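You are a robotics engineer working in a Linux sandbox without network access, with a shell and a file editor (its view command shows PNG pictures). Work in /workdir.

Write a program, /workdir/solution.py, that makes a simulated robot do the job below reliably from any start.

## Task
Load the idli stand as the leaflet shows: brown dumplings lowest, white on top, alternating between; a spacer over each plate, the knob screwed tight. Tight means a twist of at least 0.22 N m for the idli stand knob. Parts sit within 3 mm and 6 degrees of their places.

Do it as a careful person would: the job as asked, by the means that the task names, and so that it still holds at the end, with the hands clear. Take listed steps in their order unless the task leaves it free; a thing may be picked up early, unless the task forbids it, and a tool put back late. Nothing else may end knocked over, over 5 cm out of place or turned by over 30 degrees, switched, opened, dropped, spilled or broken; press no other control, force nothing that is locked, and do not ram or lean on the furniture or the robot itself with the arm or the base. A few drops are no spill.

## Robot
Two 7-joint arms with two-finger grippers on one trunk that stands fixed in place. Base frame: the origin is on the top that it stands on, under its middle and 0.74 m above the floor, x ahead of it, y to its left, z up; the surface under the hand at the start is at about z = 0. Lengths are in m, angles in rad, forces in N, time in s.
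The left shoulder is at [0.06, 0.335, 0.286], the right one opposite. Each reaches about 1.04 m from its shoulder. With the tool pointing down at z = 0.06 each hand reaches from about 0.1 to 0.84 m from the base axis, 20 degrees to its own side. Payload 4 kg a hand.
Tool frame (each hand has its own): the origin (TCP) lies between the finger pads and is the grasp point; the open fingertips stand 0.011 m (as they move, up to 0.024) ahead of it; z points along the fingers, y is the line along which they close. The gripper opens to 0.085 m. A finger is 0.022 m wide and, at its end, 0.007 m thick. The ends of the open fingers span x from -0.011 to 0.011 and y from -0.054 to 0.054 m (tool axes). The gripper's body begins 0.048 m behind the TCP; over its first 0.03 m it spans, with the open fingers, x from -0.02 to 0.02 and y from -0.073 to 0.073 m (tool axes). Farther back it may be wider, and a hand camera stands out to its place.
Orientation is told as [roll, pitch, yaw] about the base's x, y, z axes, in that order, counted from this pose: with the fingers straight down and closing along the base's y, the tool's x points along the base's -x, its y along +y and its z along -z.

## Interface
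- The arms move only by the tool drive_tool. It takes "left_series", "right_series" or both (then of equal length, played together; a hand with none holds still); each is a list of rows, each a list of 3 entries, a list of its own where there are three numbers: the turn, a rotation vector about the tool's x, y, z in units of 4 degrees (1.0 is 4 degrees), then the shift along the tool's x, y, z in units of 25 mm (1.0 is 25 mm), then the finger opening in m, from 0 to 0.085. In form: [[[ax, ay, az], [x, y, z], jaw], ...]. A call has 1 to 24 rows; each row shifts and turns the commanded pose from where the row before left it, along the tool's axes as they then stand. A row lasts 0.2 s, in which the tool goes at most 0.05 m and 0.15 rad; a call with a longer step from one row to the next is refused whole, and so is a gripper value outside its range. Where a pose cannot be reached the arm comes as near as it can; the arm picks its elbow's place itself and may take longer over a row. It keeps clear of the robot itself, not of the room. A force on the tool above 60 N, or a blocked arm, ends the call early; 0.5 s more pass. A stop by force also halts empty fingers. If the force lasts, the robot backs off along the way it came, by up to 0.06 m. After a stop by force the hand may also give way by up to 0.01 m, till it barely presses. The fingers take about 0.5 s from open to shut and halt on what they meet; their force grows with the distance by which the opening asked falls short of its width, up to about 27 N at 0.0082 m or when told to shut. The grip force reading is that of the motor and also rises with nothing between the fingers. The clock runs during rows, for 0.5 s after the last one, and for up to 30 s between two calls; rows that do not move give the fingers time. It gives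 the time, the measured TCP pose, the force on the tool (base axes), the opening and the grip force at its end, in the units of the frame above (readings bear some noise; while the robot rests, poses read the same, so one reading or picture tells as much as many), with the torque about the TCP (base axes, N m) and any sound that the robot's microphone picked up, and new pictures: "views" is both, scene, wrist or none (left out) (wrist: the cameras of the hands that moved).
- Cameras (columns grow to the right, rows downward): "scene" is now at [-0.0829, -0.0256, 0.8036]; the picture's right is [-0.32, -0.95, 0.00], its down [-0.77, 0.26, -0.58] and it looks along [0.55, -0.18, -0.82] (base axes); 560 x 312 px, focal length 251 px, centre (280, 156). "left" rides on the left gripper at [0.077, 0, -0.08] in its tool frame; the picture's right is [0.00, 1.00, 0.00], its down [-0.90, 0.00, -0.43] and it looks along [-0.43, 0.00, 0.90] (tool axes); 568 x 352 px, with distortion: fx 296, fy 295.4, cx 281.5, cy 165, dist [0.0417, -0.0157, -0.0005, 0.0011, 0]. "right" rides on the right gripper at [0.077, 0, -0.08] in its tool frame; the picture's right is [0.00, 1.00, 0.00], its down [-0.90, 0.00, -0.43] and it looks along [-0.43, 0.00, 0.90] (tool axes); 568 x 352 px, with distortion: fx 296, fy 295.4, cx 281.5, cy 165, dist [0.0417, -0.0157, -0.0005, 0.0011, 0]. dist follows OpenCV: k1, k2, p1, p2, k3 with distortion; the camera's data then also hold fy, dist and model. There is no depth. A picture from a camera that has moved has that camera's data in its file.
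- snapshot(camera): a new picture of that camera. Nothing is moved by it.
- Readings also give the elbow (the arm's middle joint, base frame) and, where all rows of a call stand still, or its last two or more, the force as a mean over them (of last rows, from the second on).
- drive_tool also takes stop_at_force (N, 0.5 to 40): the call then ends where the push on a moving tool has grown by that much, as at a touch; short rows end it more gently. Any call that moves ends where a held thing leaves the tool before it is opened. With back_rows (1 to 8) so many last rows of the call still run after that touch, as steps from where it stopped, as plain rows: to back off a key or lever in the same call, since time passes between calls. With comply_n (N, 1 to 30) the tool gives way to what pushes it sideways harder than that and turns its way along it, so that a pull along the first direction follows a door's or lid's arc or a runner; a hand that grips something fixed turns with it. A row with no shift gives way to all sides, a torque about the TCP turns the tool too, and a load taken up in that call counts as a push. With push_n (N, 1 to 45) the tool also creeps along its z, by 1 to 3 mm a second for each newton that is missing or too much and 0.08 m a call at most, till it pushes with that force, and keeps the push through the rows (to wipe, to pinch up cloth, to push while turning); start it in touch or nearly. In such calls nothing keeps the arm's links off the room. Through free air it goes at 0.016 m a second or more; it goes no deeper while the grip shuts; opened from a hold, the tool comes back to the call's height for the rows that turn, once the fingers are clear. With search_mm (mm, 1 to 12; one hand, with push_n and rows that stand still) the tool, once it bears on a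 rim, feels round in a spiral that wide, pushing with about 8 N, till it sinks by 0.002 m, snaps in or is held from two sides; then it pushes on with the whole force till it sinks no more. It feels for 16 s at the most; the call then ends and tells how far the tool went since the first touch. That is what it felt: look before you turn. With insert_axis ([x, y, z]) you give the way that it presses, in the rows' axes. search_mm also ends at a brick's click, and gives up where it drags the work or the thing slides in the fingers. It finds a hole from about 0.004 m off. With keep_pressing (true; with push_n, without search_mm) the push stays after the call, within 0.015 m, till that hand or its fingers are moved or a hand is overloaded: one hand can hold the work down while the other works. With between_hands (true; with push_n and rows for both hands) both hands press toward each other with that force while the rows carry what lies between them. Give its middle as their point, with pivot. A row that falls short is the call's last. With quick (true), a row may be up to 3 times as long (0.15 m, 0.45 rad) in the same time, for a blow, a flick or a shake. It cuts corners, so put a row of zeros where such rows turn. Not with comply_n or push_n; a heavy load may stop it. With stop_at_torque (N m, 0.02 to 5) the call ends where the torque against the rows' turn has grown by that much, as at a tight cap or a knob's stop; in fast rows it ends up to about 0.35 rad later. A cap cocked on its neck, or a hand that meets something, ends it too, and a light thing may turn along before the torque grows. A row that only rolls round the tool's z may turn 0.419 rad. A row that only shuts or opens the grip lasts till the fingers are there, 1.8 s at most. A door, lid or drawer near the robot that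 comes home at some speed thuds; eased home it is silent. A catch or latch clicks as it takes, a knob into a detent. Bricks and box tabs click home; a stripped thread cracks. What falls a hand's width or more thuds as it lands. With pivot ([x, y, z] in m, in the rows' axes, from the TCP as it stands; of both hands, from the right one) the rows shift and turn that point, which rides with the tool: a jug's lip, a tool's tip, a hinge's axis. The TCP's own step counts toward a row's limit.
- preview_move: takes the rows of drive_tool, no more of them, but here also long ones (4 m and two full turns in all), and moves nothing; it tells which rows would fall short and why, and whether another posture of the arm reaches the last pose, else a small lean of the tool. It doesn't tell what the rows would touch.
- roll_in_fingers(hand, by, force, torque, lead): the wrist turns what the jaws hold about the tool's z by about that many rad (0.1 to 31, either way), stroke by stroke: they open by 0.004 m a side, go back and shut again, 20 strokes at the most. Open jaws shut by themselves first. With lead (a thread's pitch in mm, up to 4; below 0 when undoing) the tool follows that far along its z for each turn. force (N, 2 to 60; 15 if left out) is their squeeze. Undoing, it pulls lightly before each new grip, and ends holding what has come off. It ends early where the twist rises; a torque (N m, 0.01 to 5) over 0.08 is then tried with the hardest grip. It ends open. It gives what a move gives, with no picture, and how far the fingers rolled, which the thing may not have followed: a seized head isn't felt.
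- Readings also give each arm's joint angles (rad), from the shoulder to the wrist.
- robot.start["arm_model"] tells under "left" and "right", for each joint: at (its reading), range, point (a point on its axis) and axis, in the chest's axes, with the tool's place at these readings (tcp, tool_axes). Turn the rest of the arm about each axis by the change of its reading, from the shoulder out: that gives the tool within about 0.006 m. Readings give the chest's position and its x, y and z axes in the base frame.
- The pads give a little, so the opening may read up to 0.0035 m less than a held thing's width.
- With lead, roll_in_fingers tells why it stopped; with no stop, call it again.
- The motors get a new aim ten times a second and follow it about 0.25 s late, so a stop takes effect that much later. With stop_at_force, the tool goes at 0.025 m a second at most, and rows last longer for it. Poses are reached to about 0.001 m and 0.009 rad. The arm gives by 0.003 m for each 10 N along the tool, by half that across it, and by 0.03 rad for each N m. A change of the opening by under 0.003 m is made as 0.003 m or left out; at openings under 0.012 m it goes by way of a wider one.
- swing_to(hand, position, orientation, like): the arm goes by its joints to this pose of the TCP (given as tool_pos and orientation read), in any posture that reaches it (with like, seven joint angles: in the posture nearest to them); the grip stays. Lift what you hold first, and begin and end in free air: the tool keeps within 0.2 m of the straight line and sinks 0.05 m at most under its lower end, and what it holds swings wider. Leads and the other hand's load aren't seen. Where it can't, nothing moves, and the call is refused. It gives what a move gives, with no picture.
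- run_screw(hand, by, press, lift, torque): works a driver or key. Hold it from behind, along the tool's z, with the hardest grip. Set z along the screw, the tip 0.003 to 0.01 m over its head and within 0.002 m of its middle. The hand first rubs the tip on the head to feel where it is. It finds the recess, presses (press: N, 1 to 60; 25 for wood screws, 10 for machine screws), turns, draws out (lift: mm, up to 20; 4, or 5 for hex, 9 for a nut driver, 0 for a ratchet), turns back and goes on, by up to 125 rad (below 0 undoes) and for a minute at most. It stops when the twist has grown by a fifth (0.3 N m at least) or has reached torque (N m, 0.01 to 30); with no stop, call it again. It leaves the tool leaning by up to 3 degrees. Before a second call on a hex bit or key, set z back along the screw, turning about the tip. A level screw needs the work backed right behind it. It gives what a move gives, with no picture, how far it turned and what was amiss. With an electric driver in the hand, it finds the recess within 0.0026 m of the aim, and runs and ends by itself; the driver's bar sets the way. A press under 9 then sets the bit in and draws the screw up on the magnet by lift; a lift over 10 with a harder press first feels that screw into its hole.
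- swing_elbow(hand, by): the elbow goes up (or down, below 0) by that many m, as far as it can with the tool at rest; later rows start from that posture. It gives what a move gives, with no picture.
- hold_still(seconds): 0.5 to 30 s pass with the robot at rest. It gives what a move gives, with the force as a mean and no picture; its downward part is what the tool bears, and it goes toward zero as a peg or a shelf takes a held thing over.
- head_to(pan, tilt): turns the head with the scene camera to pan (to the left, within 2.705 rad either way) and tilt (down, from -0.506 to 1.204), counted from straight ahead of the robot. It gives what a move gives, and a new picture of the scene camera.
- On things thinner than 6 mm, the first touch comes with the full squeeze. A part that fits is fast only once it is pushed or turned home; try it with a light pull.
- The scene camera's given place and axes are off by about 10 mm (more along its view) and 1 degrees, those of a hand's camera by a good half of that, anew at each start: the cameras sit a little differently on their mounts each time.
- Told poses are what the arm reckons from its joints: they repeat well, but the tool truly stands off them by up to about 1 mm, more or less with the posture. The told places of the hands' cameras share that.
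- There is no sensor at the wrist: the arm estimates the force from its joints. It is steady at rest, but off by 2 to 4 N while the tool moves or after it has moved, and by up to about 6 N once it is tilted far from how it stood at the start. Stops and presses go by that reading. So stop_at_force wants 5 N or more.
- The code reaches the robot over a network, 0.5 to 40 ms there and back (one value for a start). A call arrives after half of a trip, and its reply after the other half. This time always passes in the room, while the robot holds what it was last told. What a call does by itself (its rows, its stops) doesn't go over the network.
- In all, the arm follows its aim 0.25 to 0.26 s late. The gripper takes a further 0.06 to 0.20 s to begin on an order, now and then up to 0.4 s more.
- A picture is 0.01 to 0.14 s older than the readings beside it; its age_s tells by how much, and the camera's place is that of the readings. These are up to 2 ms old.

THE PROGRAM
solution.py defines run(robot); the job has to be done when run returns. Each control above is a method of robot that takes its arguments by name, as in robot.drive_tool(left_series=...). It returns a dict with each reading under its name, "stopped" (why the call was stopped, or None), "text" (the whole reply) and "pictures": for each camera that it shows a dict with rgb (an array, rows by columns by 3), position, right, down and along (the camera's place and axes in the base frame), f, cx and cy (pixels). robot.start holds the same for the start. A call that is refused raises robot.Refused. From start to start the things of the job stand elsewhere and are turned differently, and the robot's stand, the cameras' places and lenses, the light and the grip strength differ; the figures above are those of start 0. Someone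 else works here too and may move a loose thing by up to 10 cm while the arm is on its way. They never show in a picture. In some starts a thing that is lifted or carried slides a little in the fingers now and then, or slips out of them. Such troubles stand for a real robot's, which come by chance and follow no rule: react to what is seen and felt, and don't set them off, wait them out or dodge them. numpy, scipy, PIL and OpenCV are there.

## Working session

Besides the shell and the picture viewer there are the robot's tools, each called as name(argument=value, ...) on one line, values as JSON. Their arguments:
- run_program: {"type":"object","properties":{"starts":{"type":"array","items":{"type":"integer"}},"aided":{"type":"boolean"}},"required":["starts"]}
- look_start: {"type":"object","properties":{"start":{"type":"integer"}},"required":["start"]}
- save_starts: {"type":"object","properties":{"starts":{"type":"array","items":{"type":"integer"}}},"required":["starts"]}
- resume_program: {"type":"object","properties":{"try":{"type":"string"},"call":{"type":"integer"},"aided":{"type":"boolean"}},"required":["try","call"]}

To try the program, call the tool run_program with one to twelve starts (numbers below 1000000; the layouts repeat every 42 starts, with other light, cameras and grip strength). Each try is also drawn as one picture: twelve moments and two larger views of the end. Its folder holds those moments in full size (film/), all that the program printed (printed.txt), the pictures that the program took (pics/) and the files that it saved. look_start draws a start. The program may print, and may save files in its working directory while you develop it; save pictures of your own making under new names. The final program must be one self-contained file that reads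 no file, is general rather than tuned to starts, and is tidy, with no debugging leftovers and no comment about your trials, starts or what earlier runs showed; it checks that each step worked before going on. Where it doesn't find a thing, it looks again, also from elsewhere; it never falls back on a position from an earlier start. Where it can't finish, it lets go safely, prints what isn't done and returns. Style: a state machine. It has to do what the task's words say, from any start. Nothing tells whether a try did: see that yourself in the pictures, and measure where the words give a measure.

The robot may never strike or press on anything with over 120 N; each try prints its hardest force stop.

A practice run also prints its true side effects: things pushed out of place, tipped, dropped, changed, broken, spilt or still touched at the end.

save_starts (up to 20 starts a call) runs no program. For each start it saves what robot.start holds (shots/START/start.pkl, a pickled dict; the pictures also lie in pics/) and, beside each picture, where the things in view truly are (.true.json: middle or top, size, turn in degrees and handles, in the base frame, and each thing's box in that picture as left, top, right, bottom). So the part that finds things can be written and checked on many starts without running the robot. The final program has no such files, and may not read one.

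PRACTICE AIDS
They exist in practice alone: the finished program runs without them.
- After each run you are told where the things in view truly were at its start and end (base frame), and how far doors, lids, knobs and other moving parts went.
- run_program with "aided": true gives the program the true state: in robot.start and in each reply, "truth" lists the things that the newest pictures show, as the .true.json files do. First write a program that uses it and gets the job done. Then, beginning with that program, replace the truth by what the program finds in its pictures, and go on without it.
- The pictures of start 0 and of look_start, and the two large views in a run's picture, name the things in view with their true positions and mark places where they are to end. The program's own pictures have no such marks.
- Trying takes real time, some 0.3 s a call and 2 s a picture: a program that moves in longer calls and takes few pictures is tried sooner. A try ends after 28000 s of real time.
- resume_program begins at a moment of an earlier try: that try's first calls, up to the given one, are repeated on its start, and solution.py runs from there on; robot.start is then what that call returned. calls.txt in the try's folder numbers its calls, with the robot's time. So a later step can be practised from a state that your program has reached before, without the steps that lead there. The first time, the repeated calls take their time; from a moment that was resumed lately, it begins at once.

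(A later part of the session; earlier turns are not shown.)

```bash
cd /workdir/dev; for s in 133 141 143; do echo == $s; grep -A60 "^screw" ../runs/076_start$s/log.txt | grep -v hold | sed 's/drive_tool stopped in//; s/the torque grew by the amount asked; the com*//' | cut -c1-150 | tail -32; done; cat t4.py; cat t6.py
```

```text
== 133
screw [534] looks 110-110 t972 r784 2nd top err [ 0.   2.1 -0. ] yaw-0.3 tilt0/0
   stroke 4.75 of 5.26 step 0.10 False z 188.8 -> 187.1 F -15.3 -> -9.6 Tz 0.12 0.0356 19.5
   stroke 4.81 of 5.29 step 0.10 False z 188.9 -> 187.5 F -14.4 -> -11.4 Tz -0.03 0.0352 19.8
   stroke 4.84 of 5.31 step 0.10 False z 189.0 -> 187.5 F -14.4 -> -12.8 Tz -0.03 0.0352 19.7
     * 585  row 15 (right hand):   [354.2 191.1 188.6] F [-1.0, 1.5, 1.0] Tz 0.09 w 0.0352 20.0
   stroke 1.27 of 5.31 step 0.10 True z 189.2 -> 188.6 F -14.7 -> -1.0 Tz 0.09 0.0352 20.0
   twist -0.09 idle -0.07 (10)
   stroke 5.39 of 5.78 step 0.10 False z 189.0 -> 187.0 F -14.0 -> -11.5 Tz -0.06 0.0356 19.3
   stroke 5.06 of 5.44 step 0.10 False z 189.3 -> 187.3 F -14.4 -> -11.2 Tz -0.14 0.0352 20.0
   stroke 5.09 of 5.44 step 0.10 False z 189.1 -> 187.5 F -14.9 -> -11.5 Tz 0.03 0.0356 19.4
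   stroke 5.11 of 5.46 step 0.10 False z 189.6 -> 179.4 F -15.3 -> -1.1 Tz 0.24 0.0356 19.8
     * 645  row 4 (right hand):   [358.1 188.9 184.6] F [0.1, 1.1, 0.8] Tz -0.3 w 0.0356 19.4
   stroke 0.31 of 5.46 step 0.10 True z 188.3 -> 184.6 F -14.6 -> -0.8 Tz -0.30 0.0356 19.4
   twist 0.38 idle -0.04 (22)
tighten [546] looks 111-110 t1206 r998 
check [661] looks 111-111 t1206 r999 goal-truth n/a top [-0.6  1.1 -0. ] yaw0.3 tilt0/0
choose [662] looks 112-111 t1206 r999 #19 knob right lean 0/0 cost 1.7 from [134.  163.5   0. ] to [355.6 188.5 154. ] -> REVIEW
   rev 112 white 2.4 sup 0.96 shown 1.00 True 
   rev 112 white 1.0 sup 1.00 shown 1.00 True TRUE 1.3 tilt 0
   rev 112 white 1.5 sup 0.96 shown 1.00 True 
   rev 112 white 2.3 sup 0.89 shown 0.56 True TRUE 1.2 tilt 0
   rev 113 white 2.2 sup 0.94 shown 1.00 True 
   rev 113 white 1.1 sup 1.00 shown 1.00 True TRUE 1.3 tilt 0
   rev 113 white 1.5 sup 1.00 shown 1.00 True 
   rev 113 white 1.5 sup 0.90 shown 0.62 True TRUE 1.2 tilt 0
   rev 114 white 2.0 sup 0.97 shown 0.65 True 
   rev 114 white 1.2 sup 1.00 shown 1.00 True TRUE 1.3 tilt 0
   rev 114 white 1.6 sup 1.00 shown 1.00 True 
   rev 114 white 0.9 sup 1.00 shown 1.00 True TRUE 1.2 tilt 0
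review [662] looks 112-114 t1228 r1008 
choose [670] looks 115-114 t1228 r1008 #19 knob right lean 0/0 cost 1.7 from [134.  163.5   0. ] to [355.6 188.5 154. ] -> FINISH
finish [670] looks 115-114 t1234 r1010 
== 141
screw [643] looks 147-147 t1255 r968 2nd top err [ 0.2  3.5 -0. ] yaw1.5 tilt0/0
   stroke 4.51 of 5.05 step 0.10 False z 189.2 -> 188.5 F -14.5 -> -11.4 Tz 0.03 0.0357 22.3
   stroke 4.72 of 5.26 step 0.10 False z 189.2 -> 188.0 F -15.2 -> -14.1 Tz -0.10 0.0357 23.2
   stroke 4.74 of 5.26 step 0.10 False z 189.2 -> 187.5 F -15.3 -> -12.6 Tz 0.13 0.0357 23.5
   stroke 4.78 of 5.29 step 0.10 False z 188.9 -> 187.6 F -14.5 -> -11.2 Tz 0.08 0.0353 23.1
   stroke 4.78 of 5.30 step 0.10 False z 189.7 -> 188.5 F -15.5 -> -11.4 Tz 0.18 0.0357 23.4
   stroke 4.82 of 5.31 step 0.10 False z 189.6 -> 187.9 F -15.1 -> -17.4 Tz 0.14 0.0357 22.7
   stroke 4.82 of 5.31 step 0.10 False z 188.5 -> 179.6 F -15.5 -> -4.6 Tz 0.40 0.0357 22.6
     * 734  row 2 (right hand):   [351.7 129.8 188.1] F [1.6, -2.9, -2.5] Tz -0.11 w 0.0357 22.1
   stroke 0.03 of 5.31 step 0.10 True z 189.1 -> 188.1 F -15.8 -> 2.5 Tz -0.11 0.0357 22.1
   twist 0.36 idle 0.07 (18)
tighten [655] looks 148-147 t1462 r1160 
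check [751] looks 148-148 t1462 r1161 goal-truth n/a top [ 1.1 -0.4 -0. ] yaw0.7 tilt0/0
choose [752] looks 149-148 t1462 r1161 #19 knob right lean 0/0 cost 0.8 from [133.9 129.5   0. ] to [351.9 129.6 154. ] -> REVIEW
   rev 149 white 2.1 sup 0.94 shown 1.00 True 
   rev 149 white 0.8 sup 1.00 shown 1.00 True 
   rev 149 white 1.7 sup 0.92 shown 0.81 True TRUE 2.5 tilt 0
   rev 149 white 3.5 sup 0.93 shown 0.60 True TRUE 1.8 tilt 0
   rev 150 white 1.9 sup 0.96 shown 1.00 True 
   rev 150 white 0.8 sup 1.00 shown 1.00 True 
   rev 150 white 1.5 sup 1.00 shown 0.88 True TRUE 2.5 tilt 0
   rev 150 white 2.2 sup 0.83 shown 0.62 True TRUE 1.8 tilt 0
   rev 151 white 1.5 sup 1.00 shown 0.65 True 
   rev 151 white 0.9 sup 1.00 shown 1.00 True 
   rev 151 white 1.7 sup 1.00 shown 1.00 True TRUE 2.5 tilt 0
   rev 151 white 1.7 sup 1.00 shown 0.85 True TRUE 1.8 tilt 0
review [752] looks 149-151 t1487 r1171 
choose [760] looks 152-151 t1487 r1171 #19 knob right lean 0/0 cost 0.8 from [133.9 129.5   0. ] to [351.9 129.6 154. ] -> FINISH
finish [760] looks 152-151 t1494 r1173 
== 143
carry [821] looks 156-156 t1445 r1050 top err [-0.7  0.3 -0. ] yaw0.3 tilt0/0
     * 825  row 9 (right hand): the force on the tool changed by as much as   [278.7  70.7  33.5] F [0.7, -0.3, 1.5] Tz 0.22 w 0.0355 42.9
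choose [829] looks 158-157 t1453 r1055 #18 knob right lean 0/0 cost 0.8 from [280.1  71.3   0. ] to [ 357.3 -160.7  154. ] -> PICK
   part err n/a
   load 159 True before n/a after n/a w 0.0355 44.5
carry [836] looks 159-159 t1467 r1063 top err [-1.5  0.5 -0. ] yaw0.2 tilt0/0
     * 843  row 4 (right hand): the force on the tool changed by as much as   [ 356.  -159.5  193.3] F [-0.6, -0.6, 2.4] Tz 0.08 w 0.0355 43.7
screw [839] looks 160-160 t1486 r1081 2nd top err [ 1.3  0.6 -0. ] yaw0.2 tilt0/0
   stroke 3.93 of 4.85 step 0.10 False z 189.4 -> 187.9 F -21.0 -> -18.7 Tz 0.24 0.0355 42.6
   stroke 3.95 of 4.88 step 0.10 False z 189.0 -> 187.5 F -21.4 -> -16.0 Tz 0.18 0.0355 43.2
   stroke 3.93 of 4.87 step 0.10 False z 189.2 -> 188.3 F -23.2 -> -18.8 Tz 0.21 0.0355 44.0
   stroke 3.94 of 4.88 step 0.10 False z 189.0 -> 187.7 F -22.3 -> -17.5 Tz 0.18 0.0355 44.2
   stroke 3.94 of 4.87 step 0.10 False z 189.1 -> 188.2 F -21.3 -> -19.6 Tz 0.18 0.0355 43.2
   stroke 3.96 of 4.88 step 0.10 False z 189.8 -> 188.7 F -23.8 -> -21.5 Tz 0.04 0.0355 43.8
   stroke 3.92 of 4.87 step 0.10 False z 189.8 -> 188.6 F -22.8 -> -20.1 Tz 0.18 0.0355 44.1
     * 930  row 14 (right hand):   [ 355.3 -158.5  188.3] F [-0.6, -3.0, 2.8] Tz 0.13 w 0.0355 43.5
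   stroke 2.87 of 4.86 step 0.10 True z 189.4 -> 188.3 F -21.1 -> -2.8 Tz 0.13 0.0355 43.5
   twist 0.49 idle 0.15 (18)
tighten [848] looks 161-160 t1690 r1255 
check [946] looks 161-161 t1690 r1256 goal-truth n/a top [-0.6  0.6 -0. ] yaw-0.3 tilt0/0
choose [947] looks 162-161 t1690 r1256 #19 knob right lean 0/0 cost 0.8 from [280.2  72.1   0. ] to [ 357.3 -160.7  154. ] -> REVIEW
   rev 162 white 0.6 sup 0.98 shown 1.00 True TRUE 0.6 tilt 0
   rev 162 white 0.7 sup 1.00 shown 1.00 True TRUE 1.8 tilt 0
   rev 162 white 0.3 sup 1.00 shown 1.00 True TRUE 1.1 tilt 0
   rev 162 white 1.7 sup 0.79 shown 0.60 True 
   rev 163 white 0.4 sup 0.92 shown 0.75 True TRUE 0.6 tilt 0
   rev 163 white 0.7 sup 0.96 shown 1.00 True TRUE 1.8 tilt 0
   rev 163 white 0.5 sup 1.00 shown 1.00 True TRUE 1.1 tilt 0
   rev 163 white 0.9 sup 0.86 shown 0.75 True 
review [947] looks 162-163 t1697 r1261 
choose [951] looks 164-163 t1697 r1261 #19 knob right lean 0/0 cost 0.8 from [280.2  72.1   0. ] to [ 357.3 -160.7  154. ] -> FINISH
finish [951] looks 164-163 t1704 r1263 
from lk import *
import os
def offs(l):
    T=truth(l); out={}
    for d in T:
        if d.kind not in DUMPLINGS or d.at[2]<0.015: continue
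        P=[p for p in T if p.kind is PLATE and abs(p.at[2]+0.002-d.at[2])<0.005]
        if P:
            p=P[0]; o=(d.at-p.at)@p.axes; k=int(np.arctan2(o[1],o[0])%(2*np.pi)//(np.pi/2)); w=ring(WELL_CIRCLE,0,4,np.pi/4)[k]
            out[(round((d.at[2]-0.024)/0.044),k)]=(o-w)[:2]*1e3
    return out
for d in sorted(glob.glob(f'/workdir/runs/{sys.argv[1]}*')):
    ls=looks(os.path.basename(d)); pre={}; post={}
    for l in ls:
        if l['done']==18 and l['state'] in('screw','tighten'): break
        for k,v in offs(l).items(): pre.setdefault(k,[]).append(v)
    for l in ls:
        if l['done']==19 or l['done']==18 and l['state']=='check':
            for k,v in offs(l).items(): post.setdefault(k,[]).append(v)
    print(d[-8:],' '.join(f"{k[0]}:{np.hypot(*np.mean(pre[k][-4:],0)):.1f}>{np.hypot(*post[k][-1]):.1f}({np.hypot(*(post[k][-1]-np.mean(pre[k][-4:],0))):.1f})" for k in sorted(post) if k in pre))
import sys; RUNS=sys.argv[1:]; sys.argv[1]='zzz'
from t4 import *
import re
for R in RUNS:
  for d in sorted(glob.glob(f'/workdir/runs/{R}*')):
    ls=looks(os.path.basename(d)); pre=[l for l in ls if l['done']==18 and l['state'] in('screw','carry','pick','review')]; post=[l for l in ls if l['done']==19 or l['done']==18 and l['state']=='check']
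    if not pre or not post: continue
    def top(l): return next((t for t in truth(l) if t.kind is PLATE and t.at[2]>0.1),None)
    a=next(filter(None,map(top,pre[::-1]))); b=next(filter(None,map(top,post)))
    A={};B={}
    for l in pre: A.update(offs(l))
    for l in post: B.update(offs(l))
    ks=[k for k in B if k in A]; D=np.array([B[k]-A[k] for k in ks]); tang=np.array([ring(1,0,4,np.pi/4+np.pi/2)[k[1]][:2] for k in ks])
    txt=open(d+'/log.txt').read(); st=re.findall(r'stroke (\S+) of (\S+) step (\S+) (\w+) .* Tz (\S+) \S+ (\S+)',txt)
    print(d[-12:],'dyaw %4.0f shift %.1f'%(wrap(b.yaw-a.yaw,2*np.pi)/DEG,gap(a.at,b.at)*1e3),'tang %4.1f'%(D*tang).sum(1).mean(),'rms %.1f'%np.sqrt((D**2).sum(1).mean()),'max end %.1f'%max(np.hypot(*B[k]) for k in ks),'grip',st[-1][-1] if st else '',len(st),' '.join(f"{s[0]}{'!' if s[3]=='True' else ''}" for s in st[6:]))
```

```bash
cd /workdir/dev; ./py t6.py 076; grep -n "load\|TROUBLE\|^choose\|put_back\|inspect\|hold" ../runs/076_start134/log.txt | cut -c1-190 | sed -n 1,110p
```

```text
076_start132 dyaw   -4 shift 2.8 tang  0.3 rms 1.0 max end 1.7 grip 23.1 7 2.00!
076_start133 dyaw  -73 shift 1.0 tang  1.7 rms 2.3 max end 3.4 grip 19.4 9 5.09 5.11 0.31!
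076_start134 dyaw   -2 shift 3.2 tang  0.2 rms 1.3 max end 2.1 grip 20.4 27 4.26! 0.24! 0.20! 0.28! 0.12! 0.24! 0.33! 0.25! 0.22! 0.29! 0.27! 0.17! 0.62! 0.17! 0.11! 0.19! 0.32! 0.69! 1.23! 0.06! 0.31!
076_start135 dyaw    0 shift 2.0 tang -0.3 rms 0.9 max end 2.2 grip 20.5 9 0.41! 1.62! 0.12!
076_start136 dyaw   -1 shift 2.2 tang  0.0 rms 0.9 max end 2.1 grip 31.5 6 
076_start137 dyaw   -8 shift 2.2 tang  0.3 rms 1.3 max end 2.6 grip 44.3 9 3.07 3.02 1.43!
076_start138 dyaw    1 shift 0.0 tang  0.2 rms 1.0 max end 1.7 grip 20.4 9 3.57! 0.45! 0.25!
076_start139 dyaw   -2 shift 2.0 tang -0.3 rms 1.0 max end 2.0 grip 26.1 7 1.85!
076_start140 dyaw  -15 shift 2.2 tang  0.1 rms 0.9 max end 1.7 grip 32.6 7 5.22!
076_start141 dyaw  -77 shift 1.0 tang  1.8 rms 2.5 max end 2.9 grip 22.1 8 4.82 0.03!
076_start142 dyaw    0 shift 1.0 tang -0.3 rms 1.1 max end 2.6 grip 33.9 7 1.93!
076_start143 dyaw  -10 shift 1.0 tang -0.1 rms 1.6 max end 3.2 grip 43.5 8 3.92 2.87!
3:choose [33] looks 11-10 t94 r107 #0 plate right lean 47/47 cost 0.6 from [426.1 380.3   0. ] to [312.  186.8  22. ] -> CALIBRATE
6:choose [52] looks 19-18 t137 r144 #0 plate right lean 47/47 cost 0.7 from [426.1 380.3   0. ] to [309.8 189.   22. ] -> AIM
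9:   hold 0.0211 20.6
10:   load 22 True before [0.5 0.3 0.3] yaw-1.5 tilt0/0 after [-0.2  0.5  0.5] yaw-0.2 tilt1/0 w 0.0211 20.8
15:choose [75] looks 24-23 t176 r180 #1 spacer right lean 40/40 cost 1.8 from [446.7 107.    0. ] to [309.  187.3  48. ] -> PICK
17:   hold 0.0221 20.7
18:   load 25 True before [0.1 0.3 0.2] tilt0/0 after [-0.2  0.2  0.2] tilt0/0 w 0.0221 20.7
23:choose [92] looks 27-26 t205 r212 #2 brown dumpling right lean 0/0 cost 3.2 from [288.8  10.5   4. ] to [353.5 198.1  24. ] -> PICK
26:   hold 0.0343 0.8
27:   load 28 True before [ 0.5 -0.5  0.6] tilt0/0 after [ 0.1  0.  -0.5] tilt0/0 w 0.034 0.7
31:choose [113] looks 31-30 t241 r239 #3 brown dumpling right lean 0/0 cost 2.9 from [423.4   5.8   4. ] to [297.9 231.9  24. ] -> PICK
33:   hold 0.0343 0.3
34:   load 32 False before [ 0.6  0.3 -0.2] tilt0/0 after [ 0.6  0.3 -0.2] tilt0/0 w 0.0343 0.6
35:carry [123] looks 32-32 TROUBLE the brown dumpling does not sit in the fingers as it did []
36:   load 33 False before [0.6 0.5 0.1] tilt0/0 after [0.6 0.5 0.1] tilt0/0 w 0.0343 0.4
38:   load 34 False before [ 1.   0.1 -0.4] tilt0/0 after [ 1.   0.1 -0.4] tilt0/0 w 0.0343 0.2
39:carry [130] looks 34-34 TROUBLE the brown dumpling does not sit in the fingers as it did []
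40:   load 35 False before [ 0.7 -0.  -0.3] tilt0/0 after [ 0.7 -0.  -0.3] tilt0/0 w 0.0343 0.7
42:put_back [136] looks 36-35 t279 r269 
43:choose [144] looks 37-36 t286 r275 #3 brown dumpling right lean 0/0 cost 2.9 from [424.1   5.1   4. ] to [424.1   5.1   4. ] -> INSPECT
44:inspect [144] looks 37-39 t303 r294 brown dumpling [423.6   5.5  16. ] [-0.4  0.5 -0.5] tilt0/0
45:choose [151] looks 40-39 t303 r297 #3 brown dumpling right lean 0/0 cost 2.9 from [423.6   5.5   4. ] to [297.9 231.9  24. ] -> PICK
47:   hold 0.0343 0.8
48:   load 41 False before [0.5 0.1 0.1] tilt0/0 after [0.5 0.1 0.1] tilt0/0 w 0.0343 0.2
49:carry [162] looks 41-41 TROUBLE the brown dumpling does not sit in the fingers as it did []
50:   load 42 True before [-0.2  0.2  0.6] tilt0/0 after [-0.2 -0.1 -1. ] tilt0/0 w 0.0343 0.6
52:   load 43 False before [ 0.  -0.2 -1.9] tilt0/0 after [ 0.1 -0.  -1.9] tilt0/0 w 0.0343 0.5
53:carry [167] looks 43-43 TROUBLE the brown dumpling does not sit in the fingers as it did []
54:   load 44 False before [-0.1  0.5 -1.8] tilt0/0 after [-0.1  0.5 -1.8] tilt0/0 w 0.0343 0.0
56:put_back [174] looks 45-44 t341 r322 
57:choose [182] looks 46-45 t348 r329 #3 brown dumpling right lean 0/0 cost 2.9 from [423.9   5.2   4. ] to [298.9   5.2   4. ] -> INSPECT
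58:inspect [182] looks 46-48 t363 r345 brown dumpling [298.7   5.2  16. ] [-0.3  0.2 -0.5] tilt0/0
59:choose [189] looks 49-48 t363 r347 #3 brown dumpling right lean -10/-10 cost 3.2 from [298.7   5.2   4. ] to [300.2 232.9  24. ] -> PICK
61:   hold 0.0347 0.8
62:   load 50 True before [ 0.4 -0.3  0.8] tilt0/1 after [ 0.  -0.2 -0.5] tilt0/1 w 0.0347 1.1
66:choose [217] looks 53-52 t408 r381 #4 brown dumpling right lean 0/0 cost 4.0 from [403.7  63.1   0. ] to [264.6 176.7  24. ] -> PICK
67:pick [217] looks 53-53 TROUBLE the brown dumpling is not where it was []
69:choose [222] looks 54-53 t418 r394 #4 brown dumpling right lean 0/0 cost 2.8 from [353.1 -59.3   4. ] to [264.6 176.7  24. ] -> PICK
71:   hold 0.0343 0.4
72:   load 55 False before [-0.5  1.   0.7] tilt0/0 after [-0.5  1.   0.7] tilt0/0 w 0.0343 0.1
73:carry [232] looks 55-55 TROUBLE the brown dumpling does not sit in the fingers as it did []
74:   load 56 True before [-0.1  0.4  0.4] tilt0/0 after [-0.4  0.4 -0.4] tilt0/0 w 0.0343 0.6
76:   load 57 False before [-0.6  0.2 -0.8] tilt0/0 after [-0.5  0.4 -0.8] tilt0/0 w 0.0343 0.6
77:carry [236] looks 57-57 TROUBLE the brown dumpling does not sit in the fingers as it did []
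78:   load 58 True before [-0.5  0.3 -0.8] tilt0/0 after [-0.5  0.2 -0.6] tilt0/0 w 0.0343 0.6
80:   load 59 True before [-0.3  0.4 -0.6] tilt0/0 after [-0.3  0.3 -0.6] tilt0/0 w 0.0343 0.4
84:choose [251] looks 62-61 t451 r428 #5 brown dumpling right lean 10/10 cost 2.9 from [ 350.8 -127.2    4. ] to [320.1 142.3  24. ] -> PICK
86:   hold 0.0347 1.6
87:   load 63 False before [1.3 0.6 0.3] tilt0/0 after [1.3 0.6 0.3] tilt0/0 w 0.0347 1.1
88:carry [263] looks 63-63 TROUBLE the brown dumpling does not sit in the fingers as it did []
89:   load 64 False before [ 0.2  0.5 -0. ] tilt0/0 after [ 0.2  0.5 -0. ] tilt0/0 w 0.0347 1.2
91:   load 65 False before [0.1 0.1 0.1] tilt0/0 after [0.1 0.1 0.1] tilt0/0 w 0.0347 0.9
92:carry [269] looks 65-65 TROUBLE the brown dumpling does not sit in the fingers as it did []
93:   load 66 False before [ 1.  -0.  -0.4] tilt0/0 after [ 1.  -0.  -0.4] tilt0/0 w 0.0347 1.2
95:put_back [275] looks 67-66 t488 r457 
96:choose [282] looks 68-67 t495 r464 #5 brown dumpling right lean 10/10 cost 2.9 from [ 351.5 -128.2    4. ] to [ 351.5 -128.2    4. ] -> INSPECT
97:inspect [282] looks 68-70 t512 r481 brown dumpling [ 351.6 -128.2   16. ] [ 0.6 -0.2 -0.5] tilt0/0
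98:choose [290] looks 71-70 t512 r483 #5 brown dumpling right lean 10/10 cost 3.0 from [ 351.6 -128.2    4. ] to [320.1 142.3  24. ] -> PICK
101:   hold 0.0343 0.8
102:   load 72 True before [ 0.4 -0.8  0.6] tilt0/0 after [ 0.3  0.1 -0.2] tilt0/0 w 0.0343 0.5
106:choose [311] looks 75-74 t551 r511 #6 brown dumpling right lean 10/10 cost 3.0 from [ 351.1 -128.     4. ] to [320.1 142.3  24. ] -> REVIEW
120:choose [320] looks 78-77 t578 r526 #6 plate right lean 40/40 cost 0.5 from [214.6 410.4   0. ] to [308.8 187.4  66. ] -> AIM
123:   hold 0.0207 20.5
124:   load 81 True before [-0.  -0.3  0.2] yaw0.1 tilt0/0 after [-0.4 -0.   0.3] yaw0.2 tilt0/0 w 0.0207 21.2
132:choose [355] looks 83-82 t636 r575 #7 spacer right lean 34/34 cost 2.3 from [139.5 209.    0. ] to [309.  186.4  92. ] -> PICK
134:   hold 0.0218 20.8
135:   load 84 True before [ 0.9  0.2 -0.1] tilt0/0 after [ 0.5  0.2 -0.1] tilt0/0 w 0.0218 20.8
140:choose [372] looks 86-85 t662 r596 #8 brown dumpling right lean 0/0 cost 2.9 from [ 419.  -130.6    4. ] to [333.2 225.5  68. ] -> PICK
142:   hold 0.0343 0.7
143:   load 87 False before [-0.6  0.2  0.2] tilt0/0 after [-0.6  0.2  0.2] tilt0/0 w 0.0343 0.3
144:carry [382] looks 87-87 TROUBLE the brown dumpling does not sit in the fingers as it did []
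145:   load 88 False before [-0.5 -0.3  0.1] tilt0/0 after [-0.5 -0.3  0.1] tilt0/0 w 0.0343 0.5
147:   load 89 False before [-0.4 -0.5 -0.4] tilt0/0 after [-0.4 -0.5 -0.4] tilt0/0 w 0.0343 0.5
148:carry [388] looks 89-89 TROUBLE the brown dumpling does not sit in the fingers as it did []
149:   load 90 True before [-0.6 -0.5 -0.3] tilt0/0 after [-0.5 -0.4 -0.7] tilt0/0 w 0.0343 0.9
151:put_back [392] looks 91-90 t692 r620 
152:choose [399] looks 92-91 t699 r626 #8 brown dumpling right lean 0/0 cost 2.9 from [ 419.  -130.4    4. ] to [ 419.  -130.4    4. ] -> INSPECT
153:inspect [399] looks 92-94 t724 r645 brown dumpling [ 418.7 -130.8   16. ] [-0.3  0.2 -0.5] tilt0/0
154:choose [407] looks 95-94 t724 r650 #8 brown dumpling right lean 0/0 cost 3.1 from [ 418.7 -130.8    4. ] to [333.2 225.5  68. ] -> PICK
157:   hold 0.0347 0.3
158:   load 96 False before [ 0.8 -0.7 -0.1] tilt0/0 after [ 0.8 -0.7 -0.1] tilt0/0 w 0.0347 0.3
159:carry [419] looks 96-96 TROUBLE the brown dumpling does not sit in the fingers as it did []
160:   load 97 False before [ 0.6 -0.7  0.1] tilt0/0 after [ 0.6 -0.7  0.1] tilt0/0 w 0.0347 0.9
162:   load 98 False before [0.4 0.4 0.1] tilt0/0 after [0.4 0.4 0.1] tilt0/0 w 0.0347 0.5
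163:carry [425] looks 98-98 TROUBLE the brown dumpling does not sit in the fingers as it did []
164:   load 99 False before [ 0.2 -0.8 -0.6] tilt0/0 after [ 0.2 -0.8 -0.6] tilt0/0 w 0.0347 0.0
166:put_back [431] looks 100-99 t762 r677 
167:choose [438] looks 101-100 t770 r683 #8 brown dumpling right lean 0/0 cost 3.1 from [ 419.1 -130.7    4. ] to [369.1 -80.7   4. ] -> INSPECT
168:inspect [438] looks 101-103 t788 r700 brown dumpling [368.6 -81.1  16. ] [-0.4 -0.1 -0.5] tilt0/0
169:choose [444] looks 104-103 t788 r701 #8 brown dumpling right lean 10/10 cost 2.9 from [368.6 -81.1   4. ] to [333.2 225.5  68. ] -> PICK
172:   hold 0.0354 0.9
173:   load 105 False before [1.1 0.6 0.1] tilt0/0 after [1.1 0.6 0.1] tilt0/0 w 0.0347 0.7
174:carry [455] looks 105-105 TROUBLE the brown dumpling does not sit in the fingers as it did []
175:   load 106 True before [ 0.5  0.8 -0. ] tilt0/0 after [0.2 0.6 1.2] tilt0/0 w 0.0347 0.7
177:   load 107 True before [0.3 0.7 1. ] tilt0/0 after [-0.2  1.   0.9] tilt0/0 w 0.0347 1.3
181:choose [468] looks 110-109 t828 r735 #9 white dumpling right lean 0/0 cost 2.7 from [355.3   8.1   4. ] to [269.4 210.5  68. ] -> PICK
183:   hold 0.0343 1.0
184:   load 111 True before [ 0.9  0.2 -0.2] tilt0/0 after [ 0.3  0.1 -0.8] tilt0/0 w 0.0343 1.1
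188:choose [489] looks 114-113 t857 r759 #10 brown dumpling right lean -30/-30 cost 4.3 from [ 280.5 -193.     4. ] to [284.5 147.1  68. ] -> PICK
190:   hold 0.0343 1.2
191:   load 115 True before [ 1.  -0.3  0.2] tilt0/0 after [ 0.6 -0.4 -0.7] tilt0/0 w 0.0343 1.1
195:choose [510] looks 118-117 t890 r781 #11 white dumpling right lean 10/10 cost 2.9 from [284.7 -57.    4. ] to [348.  162.8  68. ] -> PICK
197:   hold 0.0343 1.1
198:   load 119 True before [ 0.8  1.2 -0.1] tilt0/0 after [ 0.4  1.2 -0.2] tilt0/0 w 0.0343 0.8
202:choose [531] looks 122-121 t930 r803 #12 white dumpling right lean 10/10 cost 2.9 from [285.7 -57.6   4. ] to [348.  162.8  68. ] -> REVIEW
208:choose [533] looks 123-122 t932 r807 #12 plate left lean 40/40 cost 1.1 from [295.1 684.8   0. ] to [308.8 186.2 110. ] -> CALIBRATE
211:choose [554] looks 131-130 t993 r843 #12 plate left lean 40/40 cost 1.1 from [295.1 684.8   0. ] to [308.8 186.2 110. ] -> AIM
214:   hold 0.0218 20.8
215:   load 134 True before [0.5 0.9 3.5] yaw-8.0 tilt0/2 after [-0.9 -0.3  0.5] yaw-0.1 tilt2/2 w 0.0207 20.5
221:choose [581] looks 136-135 t1061 r886 #13 spacer right lean 47/47 cost 3.0 from [-14.5  88.9   0. ] to [308.2 186.1 136. ] -> PICK
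```

```bash
cd /workdir; cat src/f_when_seen.py
```

```text
# ---------------------------------------------------------------- finding parts in pictures

def freedom(shifts=(), spins=(), axes=np.eye(3)):
    """The ways a part may differ from a guess: likely shifts along and turns about the given axes."""
    rows = [np.r_[size * axis, 0, 0, 0] for size, axis in zip(shifts, axes.T) if size]
    return np.array(rows + [np.r_[0, 0, 0, size * axis] for size, axis in zip(spins, axes.T) if size])


STANDING = freedom((0.02, 0.02), (0, 0, 0.2))
STACKED = freedom((0.02, 0.02, 0.002), (0.02, 0.02, 0.2))


@dataclass
class Sighting:
    """A part as fitted to one picture."""
    thing: Thing
    shown: float            # the share of its outline that the picture shows
    support: float          # the share of that which lies on an edge
    holes: dict             # of a plate: the pixels of the steam holes that were found
    inside: dict            # its colour
    outside: dict           # the colour round it
    leeway: float           # by how much its height may be off

    def contrast(self, name):
        return self.inside[name] - self.outside[name]


def outline(view, thing, skin=None):
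    """Points of a part, or of some of its skin, on its outline in a picture, and the outward normals there."""
    points, normals = thing.skin() if skin is None else skin, ring(1, 0, 48)[:, :2]
    return points[(view.project(thing.place(points)) @ normals.T).argmax(0)], normals


def nearest_edges(view, pixels, normals, reach, shade=None):
    """The likeliest colour edge along each normal: how far out it lies, and how strong it is.

    With `shade`, an image of the view, the edges are those at which it falls off outward.
    """
    steps = np.arange(-np.ceil(reach) - 1, np.ceil(reach) + 1.1, 0.5)
    lines = pixels[:, None] + normals[:, None] * steps[:, None]
    aside = normals[:, None, ::-1] * (1, -1)
    values = sum(view.sample(view.colour if shade is None else shade, lines + side * aside) for side in (-1, 0, 1)) / 3
    slope = -np.gradient(values, 0.5, axis=1)
    if shade is None:
        slope = np.linalg.norm(slope, axis=-1) / (values[..., 0].mean(1)[:, None] + 15)
    before, here, after = slope[:, :-2], slope[:, 1:-1], slope[:, 2:]
    peaks = np.where((here >= before) & (here > after) & view.shows(lines)[:, 1:-1], here, 0)
    best = np.arange(len(pixels)), (peaks * np.exp(-(steps[1:-1] / reach) ** 2)).argmax(1)
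    bend = np.minimum(before[best] + after[best] - 2 * here[best], -1e-6)
    return steps[1:-1][best[1]] + np.clip(0.25 * (before[best] - after[best]) / bend, -0.3, 0.3), peaks[best]


def steam_holes(view, plate, slack, scales=(1.0,)):
    """Looks for the pattern of holes on a plate's face; returns the plate that fits and the holes' pixels."""
    step = 0.0005
    face = level_grid((0, 0), step * np.ceil((0.072 * max(scales) + slack) / step), step, PLATE_FACE)
    pixels = view.project(plate.place(face))
    picture = view.sample(view.colour, pixels)
    blur = [cv2.GaussianBlur(picture, (0, 0), size / step) for size in (0.0009, 0.0022)]
    spot = (blur[0] - blur[1]) / (blur[1][..., :1] + 15)
    strength = np.hypot(np.minimum(spot[..., 0], 0), np.linalg.norm(spot[..., 1:], axis=-1))
    strength *= ndimage.minimum_filter(view.shows(pixels), 11)
    peaks = (strength == ndimage.maximum_filter(strength, 7)) & (strength > 0.018)
    if peaks.sum() < 3:
        return plate, {}
    distance, nearest = ndimage.distance_transform_edt(~peaks, step, return_indices=True)
    matches = np.minimum(strength[tuple(nearest)], 0.08) * np.exp(-(distance / 0.0014) ** 2)
    shifts = level_grid((0, 0), slack, 0.001).reshape(-1, 3)
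    turns = np.arange(-45, 45) * DEG
    patterns = np.multiply.outer(scales, STEAM_HOLES @ np.swapaxes(turn(2, turns), 1, 2))

    def cells(points):
        return np.round(points[..., 1::-1] / step).astype(int) @ (len(face), 1)

    places = cells(patterns)[:, :, None] + cells(shifts)[:, None] + matches.size // 2
    best = np.unravel_index(matches.ravel()[places].sum(-1).argmax(), places.shape[:3])
    found = {}
    for index in np.flatnonzero(distance.ravel()[places[best]] < 0.0016):
        row, column = nearest.reshape(2, -1)[:, places[best][index]]
        patch = np.s_[max(row - 4, 0):row + 5, max(column - 4, 0):column + 5]
        weights = np.maximum(strength[patch] - 0.5 * strength[row, column], 0)[..., None]
        found[index] = (pixels[patch] * weights).sum((0, 1)) / weights.sum()
    middle = view.origin + (plate.place(shifts[best[2]] + PLATE_FACE * UP) - view.origin) / scales[best[0]]
    return Thing(PLATE, middle - PLATE_FACE * plate.axes[:, 2], plate.axes @ turn(2, turns[best[1]])), found


def fit(view, guess, ways=STANDING, reach=0.004, skin=None):
    """Moves a guess, in the given ways, until it lies on the part's edges and holes in a picture."""
    scale = view.scale_at(guess.middle)
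    noise = np.hypot(0.5, guess.kind.rough * scale)
    shade = None
    if guess.kind in DUMPLINGS and ways is STANDING and guess.bottom > COLLAR_TOP:   # not the well's rim
        shade = view.light if guess.kind is WHITE else view.redness + 0.02 * view.colour[..., 1]
    if guess.kind in (PLATE, STAND) and not view.trusted:       # the camera may be off along its view
        ways, reach = np.vstack([ways, np.r_[0.012 * view.axes[:, 2], 0, 0, 0]]), max(reach, 0.008)
    amounts, thing, holes = np.zeros(len(ways) + 1), guess, {}
    rounds = [max(reach * scale, 3), max(reach * scale / 2, 3 * noise), 3 * noise]
    for number, span in enumerate(rounds):
        if guess.kind is PLATE and number:
            turned, holes = steam_holes(view, thing, 0.003 if number == 1 else 0.001)
            guess, thing = (Thing(PLATE, part.at, part.axes @ thing.axes.T @ turned.axes) for part in (guess, thing))
        points, normals = outline(view, thing, skin)
        pixels = view.project(thing.place(points))
        shown = view.shows(pixels - 2 * normals) & view.shows(pixels + 2 * normals)
        if shown.sum() < 8:
            return None
        offsets, strength = nearest_edges(view, pixels, normals, span, shade)
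        edges = (pixels * normals).sum(1) + offsets
        weights = shown * np.minimum(strength / 0.06, 1) / noise * (0.4 if len(holes) > 4 else 1)
        marks, targets = STEAM_HOLES[list(holes)], np.reshape(list(holes.values()), (-1, 2))

        def misses(amounts):
            part = guess.moved(amounts[:-1] @ ways)
            seen = view.project(part.place(np.vstack([points, marks])))
            off_edge = (seen[:len(points)] * normals).sum(1) + amounts[-1] * noise / 2 - edges
            return np.r_[weights * off_edge, (seen[len(points):] - targets).ravel() / 0.4, amounts]

        amounts = least_squares(misses, amounts, loss="cauchy", f_scale=span / noise / 2, xtol=1e-3, ftol=1e-3).x
        thing = guess.moved(amounts[:-1] @ ways)
        left = np.abs(misses(amounts)[:len(points)]) / np.maximum(weights, 1e-6)
        support = ((left < max(span / 1.5, 2 * noise)) & (strength > 0.025))[shown].mean()
        if support < 0.4:
            return None
    middle = view.project(thing.middle)
    inner = np.vstack([middle + share * (pixels[shown] - middle) for share in (0.55, 0.75)])
    outer = (pixels + normals * (2.5 + 0.0015 * scale))[shown]
    inside, outside = ({name: float(np.median(view.sample(getattr(view, name), band)))
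                        for name in ("light", "warmth", "redness", "yellowness")} for band in (inner, outer))
    return Sighting(thing, shown.mean(), support, holes, inside, outside, 0.005 if view.trusted else 0.025)


def prominence(view, kind):
    """A picture in which this kind of part is bright against the table and the tray."""
    if kind is SPACER:
        return view.yellowness * (view.redness > -0.05)
    if kind is KNOB:
        return -0.5 * view.light - view.warmth
    if kind is WHITE:
        return view.light - 0.5 * view.warmth
    if kind is BROWN:
        return 2 * (np.minimum(view.redness, 0.15) - view.yellowness)
    return 0.3 * view.light - view.warmth


def disc_contrast(values, counts, step, radius, least=(0.4, 0.4)):
    """On a grid, by how much a disc's values pass those round it; nan where too few cells count."""
    radii = np.linalg.norm(level_grid((0, 0), step * np.ceil((1.2 * radius + 0.0075) / step), step), axis=-1)
    counts, means = counts.astype(np.float32), []
    for area, enough in zip((radii < radius, (radii > radius + step) & (radii < radii[0].min() + step / 2)), least):
        total, share = (cv2.filter2D(image, -1, area / area.sum(), borderType=cv2.BORDER_CONSTANT)
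                        for image in (values * counts, counts))
        means.append(total / np.where(share > enough, share, np.nan))
    return means[0] - means[1]


def roundness(colours, step, radius):
    """On a grid, how well the edges round each cell run along a circle."""
    colours = cv2.GaussianBlur(colours, (0, 0), 0.8)
    down, right = np.gradient(colours, axis=(0, 1)) / (colours[..., :1] + 15)
    edges = ((right + 1j * down) ** 2).sum(-1) / ((right ** 2 + down ** 2).sum(-1) + 0.0004)
    offsets = level_grid((0, 0), step * np.ceil(1.5 * radius / step), step) @ (1, 1j, 0)
    band = np.exp(-((np.abs(offsets) - radius) / 0.002) ** 2)
    circle = band / band.sum() * np.exp(2j * np.angle(offsets))
    return sum(cv2.filter2D(part(edges).astype(np.float32), -1, part(circle)) for part in (np.real, np.imag))


def blobs(view, kind, z):
    """Pixels where a picture has a blob like this kind of part standing at height z, the likeliest first."""
    def canvas(step, spread):
        half = min(spread * (view.origin[2] - z), 0.5)
        return view.project(level_grid(view.onto([view.centre], z)[0], half, step, z + kind.waist))

    def peaks(pixels, step, score, least):
        score = np.nan_to_num(score)
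        best = (score == ndimage.maximum_filter(score, int(2 * kind.radius / step))) & (score > least)
        return [pixel for pixel in pixels[best][np.argsort(-score[best])] if coloured_like(view, kind, pixel, z)]

    step = 0.004 if kind.radius > 0.05 else 0.0025
    pixels = canvas(step, 1.4)
    contrast = disc_contrast(view.sample(prominence(view, kind), pixels), view.shows(pixels), step, kind.radius)
    found = peaks(pixels, step, contrast, 0.12)[:9]
    if kind is BROWN:       # on the table's wood it shows more by its round outline than by its colour
        step = 0.0015
        pixels = canvas(step, 1.0)
        redness, yellowness = (view.sample(image, pixels) for image in (view.redness, view.yellowness))
        brown = view.shows(pixels) & (ndimage.uniform_filter(redness) > 0.16) & (yellowness < 0.3)
        score = roundness(view.sample(view.colour, pixels), step, kind.radius) + 6 * np.minimum(
            disc_contrast(-yellowness, ndimage.binary_erosion(brown), step, kind.radius - 0.0015, (0.75, 0.3)), 0.08)
        found = peaks(pixels, step, score, 0.5)[:3] + found
    return found


def has_colours(kind, redness, yellowness):
    if kind is SPACER:
        return redness > 0 and yellowness > 0.4
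    if kind is BROWN:
        return redness > 0.16 and yellowness < 0.2
    return -0.15 < redness < 0.18 and abs(yellowness) < 0.35


def coloured_like(view, kind, pixel, z):
    """Whether the patch round a pixel has the colours of this kind of part."""
    patch = pixel + ring(0.55 * kind.radius * view.focal[0] / (view.origin[2] - z), 0, 12)[:, :2]
    return has_colours(kind, *(np.median(view.sample(image, patch)) for image in (view.redness, view.yellowness)))


def recognised(sighting):
    """Whether a fit has the outline and the colours of its kind, and stands out as that kind does."""
    if sighting is None:
        return False
    kind = sighting.thing.kind
    if kind is PLATE and len(sighting.holes) >= 6 and sighting.support > 0.5:
        return True
    lighter, warmer = sighting.contrast("light"), sighting.contrast("warmth")
    stands_out = {WHITE: lighter > 0.3, KNOB: lighter < 0.05 and lighter + warmer < -0.35,
                  PLATE: warmer < -0.12, STAND: warmer < -0.12}.get(kind, True)
    return (sighting.shown > 0.45 and sighting.support > 0.8 and stands_out
            and has_colours(kind, sighting.inside["redness"], sighting.inside["yellowness"]))


def confirmed(sighting):
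    """Whether a fit bears out a part that is known to be about there; glare may wash out its colours."""
    return recognised(sighting) or sighting is not None and sighting.shown > 0.45 and sighting.support > 0.85 and (
        abs(sighting.contrast("light")) + abs(sighting.contrast("warmth")) > 0.12)


def in_fingers(sighting):
    """Whether a fit shows the part that should be between the fingers."""
    if sighting is None or sighting.thing.kind is PLATE:
        return sighting is not None and len(sighting.holes) >= 3 and sighting.support > 0.6
    return sighting.support > 0.62 and has_colours(
        sighting.thing.kind, sighting.inside["redness"], sighting.inside["yellowness"])


def in_place(sighting, goal):
    """Whether a fit shows the part at or near its goal on the stand, where steel is all round it."""
    if sighting is None or abs(sighting.thing.at[2] - goal.at[2]) > sighting.leeway:
        return False
    if goal.kind in (PLATE, STAND):
        unmoved = gap(sighting.thing.at, goal.at) < 0.004 and sighting.shown > 0.22 and sighting.support > 0.9
        return unmoved or recognised(sighting) and (goal.kind is STAND or len(sighting.holes) >= 3)
    return (sighting.support > 0.65 and (goal.kind is not WHITE or sighting.contrast("light") > 0.15)
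            and has_colours(goal.kind, sighting.inside["redness"], sighting.inside["yellowness"]))


def spot(view, kind, floor):
    """The parts of one kind in a picture; floor(point) is the height that a part there stands on."""
    found = []
    for pixel in blobs(view, kind, floor(None)):
        z = floor(view.onto([pixel], floor(None) + kind.waist)[0])
        sighting = fit(view, Thing(kind, at_height(view.onto([pixel], z + kind.waist)[0], z)), reach=0.005)
        if recognised(sighting) and all(gap(sighting.thing.at, other.thing.at) > kind.radius for other in found):
            sighting.thing.at[2] = z
            found.append(sighting)
    return found


def blobs_near(view, part, within):
    """A part moved to each of the blobs of its kind that are near it, the nearest first."""
    pixels = blobs(view, part.kind, part.bottom)
    shifts = view.onto(pixels, part.middle[2]) - part.middle if pixels else []
    return [Thing(part.kind, part.at + shift, part.axes) for shift in sorted(shifts, key=np.linalg.norm)
            if np.linalg.norm(shift) < within]


def find_near(view, guess, ways, accept, others=()):
    """Fits a part at its expected place; failing that, where its like shows nearby, away from the others."""
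    def by_holes(plate):
        plate, holes = steam_holes(view, plate, 0.016, (1.0,) if view.trusted else np.arange(0.88, 1.13, 0.02))
        return [plate] if len(holes) >= 5 else []

    first = by_holes(guess) if guess.kind is PLATE and not view.trusted else []
    sighting = fit(view, first[0], ways, 0.003) if first else fit(view, guess, ways, 0.007)
    if accept(sighting):
        return sighting
    guesses = blobs_near(view, guess, 0.15)
    if guess.kind is PLATE:
        guesses = chain(chain.from_iterable(map(by_holes, [guess] + guesses[:3])), guesses)
    for moved in guesses:
        sighting = fit(view, moved, ways, 0.005)
        if accept(sighting) and recognised(sighting) and all(gap(moved.at, other.at) > 0.03 for other in others):
            return sighting
    return None


def evenly(corners, count):
    """Evenly spaced pixels along a closed line, and its normals there."""
    corners = np.vstack([corners, corners[:1]])
    run = np.r_[0, np.cumsum(np.linalg.norm(np.diff(corners, axis=0), axis=1))]
    pixels = np.stack([np.interp(np.linspace(0, run[-1], count, endpoint=False), run, axis) for axis in corners.T], -1)
    along = np.roll(pixels, 1, 0) - np.roll(pixels, -1, 0)
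    return pixels, along[:, ::-1] * (1, -1) / np.maximum(np.linalg.norm(along, axis=1, keepdims=True), 1e-6)


def edge_match(view, part):
    """How well a picture's edges run along the outline and base of a part, and the part shifted to fit."""
    skin = view.project(part.place(part.skin(36)))
    lines = [evenly(cv2.convexHull(skin.astype(np.float32))[:, 0], 60)]
    if (view.origin - part.at) @ part.axes[:, 2] < 0:
        lines.append(evenly(skin[:36], 24))
    pixels, normals = map(np.vstack, zip(*lines))
    shifts = level_grid((0, 0), 0.005 * view.scale_at(part.middle), 1.0)[..., :2].reshape(-1, 1, 2)
    right, down = (view.sample(slope, pixels + shifts) for slope in view.slopes)
    across = np.linalg.norm(right * normals[:, :1] + down * normals[:, 1:], axis=-1)
    along = np.linalg.norm(right * normals[:, 1:] - down * normals[:, :1], axis=-1)
    scores = ((across - along) / (across + along + 0.05) * view.shows(pixels + shifts)).mean(1)
    shifted = view.onto(view.project(part.middle) + shifts[scores.argmax()], part.middle[2])[0]
    return scores.max(), Thing(part.kind, part.at + shifted - part.middle, part.axes)


def pleats(view, dumpling):
    """How plainly the ten pleats of an upright dumpling show round its tip, from 0 to 1."""
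    heights = np.arange(0.015, 0.0291, 0.002)
    radii = np.interp(heights, *np.array(dumpling.kind.profile).T[::-1])
    rings = np.array([ring(radius, z, 60) for radius, z in zip(radii, heights)])
    shifts = level_grid((0, 0), 0.002 * view.scale_at(dumpling.middle), 1.0)[..., :2].reshape(-1, 1, 1, 2)
    pixels = view.project(dumpling.place(rings)) + shifts
    light = view.sample(view.light, pixels)
    ripple = (light - ndimage.uniform_filter1d(light, 6, axis=-1, mode="wrap")) * view.shows(pixels)
    power = np.abs(np.fft.rfft(np.clip(ripple, -0.03, 0.03).mean(1), axis=-1)) ** 2
    return float((power[:, 10] / (power[:, 3:20].sum(1) + 1e-9)).max())


def attitude(views, guess, poses=None):
    """How a part lies near a guess, or None if the pictures show none. The first picture tells its place.

    `poses` are the pairs of tilt and heading to choose from; if left out, all in which it can rest.
    """
    kind = guess.kind
    poses = poses or [(0.0, 0.0)] + [(tilt * DEG, heading * DEG) for tilt in kind.rests
                                     for heading in range(0, 360 if tilt < 180 else 1, 15)]
    scores, parts = np.zeros(len(poses)), None
    for view in views:
        places = [guess] + [blob for blob in blobs_near(view, guess, 0.02)[:1] if gap(blob.at, guess.at) > 0.002]
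        matches = [max((edge_match(view, resting(kind, place.middle, guess.bottom, *pose)) for place in places),
                       key=itemgetter(0)) for pose in poses]
        scores += [score for score, _ in matches]
        if kind in DUMPLINGS and poses[0][0] == 0:
            scores[0] += 0.2 * (pleats(view, matches[0][1]) - 0.27)
        parts = parts or [part for _, part in matches]
    least = 0.25 if kind is not BROWN else 0.21 if len(views) > 1 else 0.16
    return parts[scores.argmax()] if scores.max() / len(views) > least else None


def measure_mount(views, sightings, plate):
    """A hand camera's mount, and the scatter in pixels, from its pictures of one plate at rest.

    The holes of one picture share the arm's error, so their mean counts for less than their pattern.
    """
    ways = freedom((0.01, 0.01, 0.0005), (0, 0, 0.1))
    spread = np.array([0.01, 0.01, 0.01, 0.006, 0.006, 0.01])

    def pixel_misses(amounts):
        part = plate.moved(amounts[6:] @ ways)
        for view, sighting in zip(views, sightings):
            view.remount(amounts[:6] * spread)
            yield view.project(part.place(STEAM_HOLES[list(sighting.holes)])) - list(sighting.holes.values())

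    def misses(amounts):
        return np.concatenate([amounts] + [np.r_[off.mean(0) / 0.6, (off - off.mean(0)).ravel() / 0.2]
                                           for off in pixel_misses(amounts)])

    amounts = least_squares(misses, np.zeros(6 + len(ways)), loss="soft_l1", f_scale=2.0).x
    return amounts[:6] * spread, np.percentile(np.abs(np.vstack(list(pixel_misses(amounts)))), 80)
```

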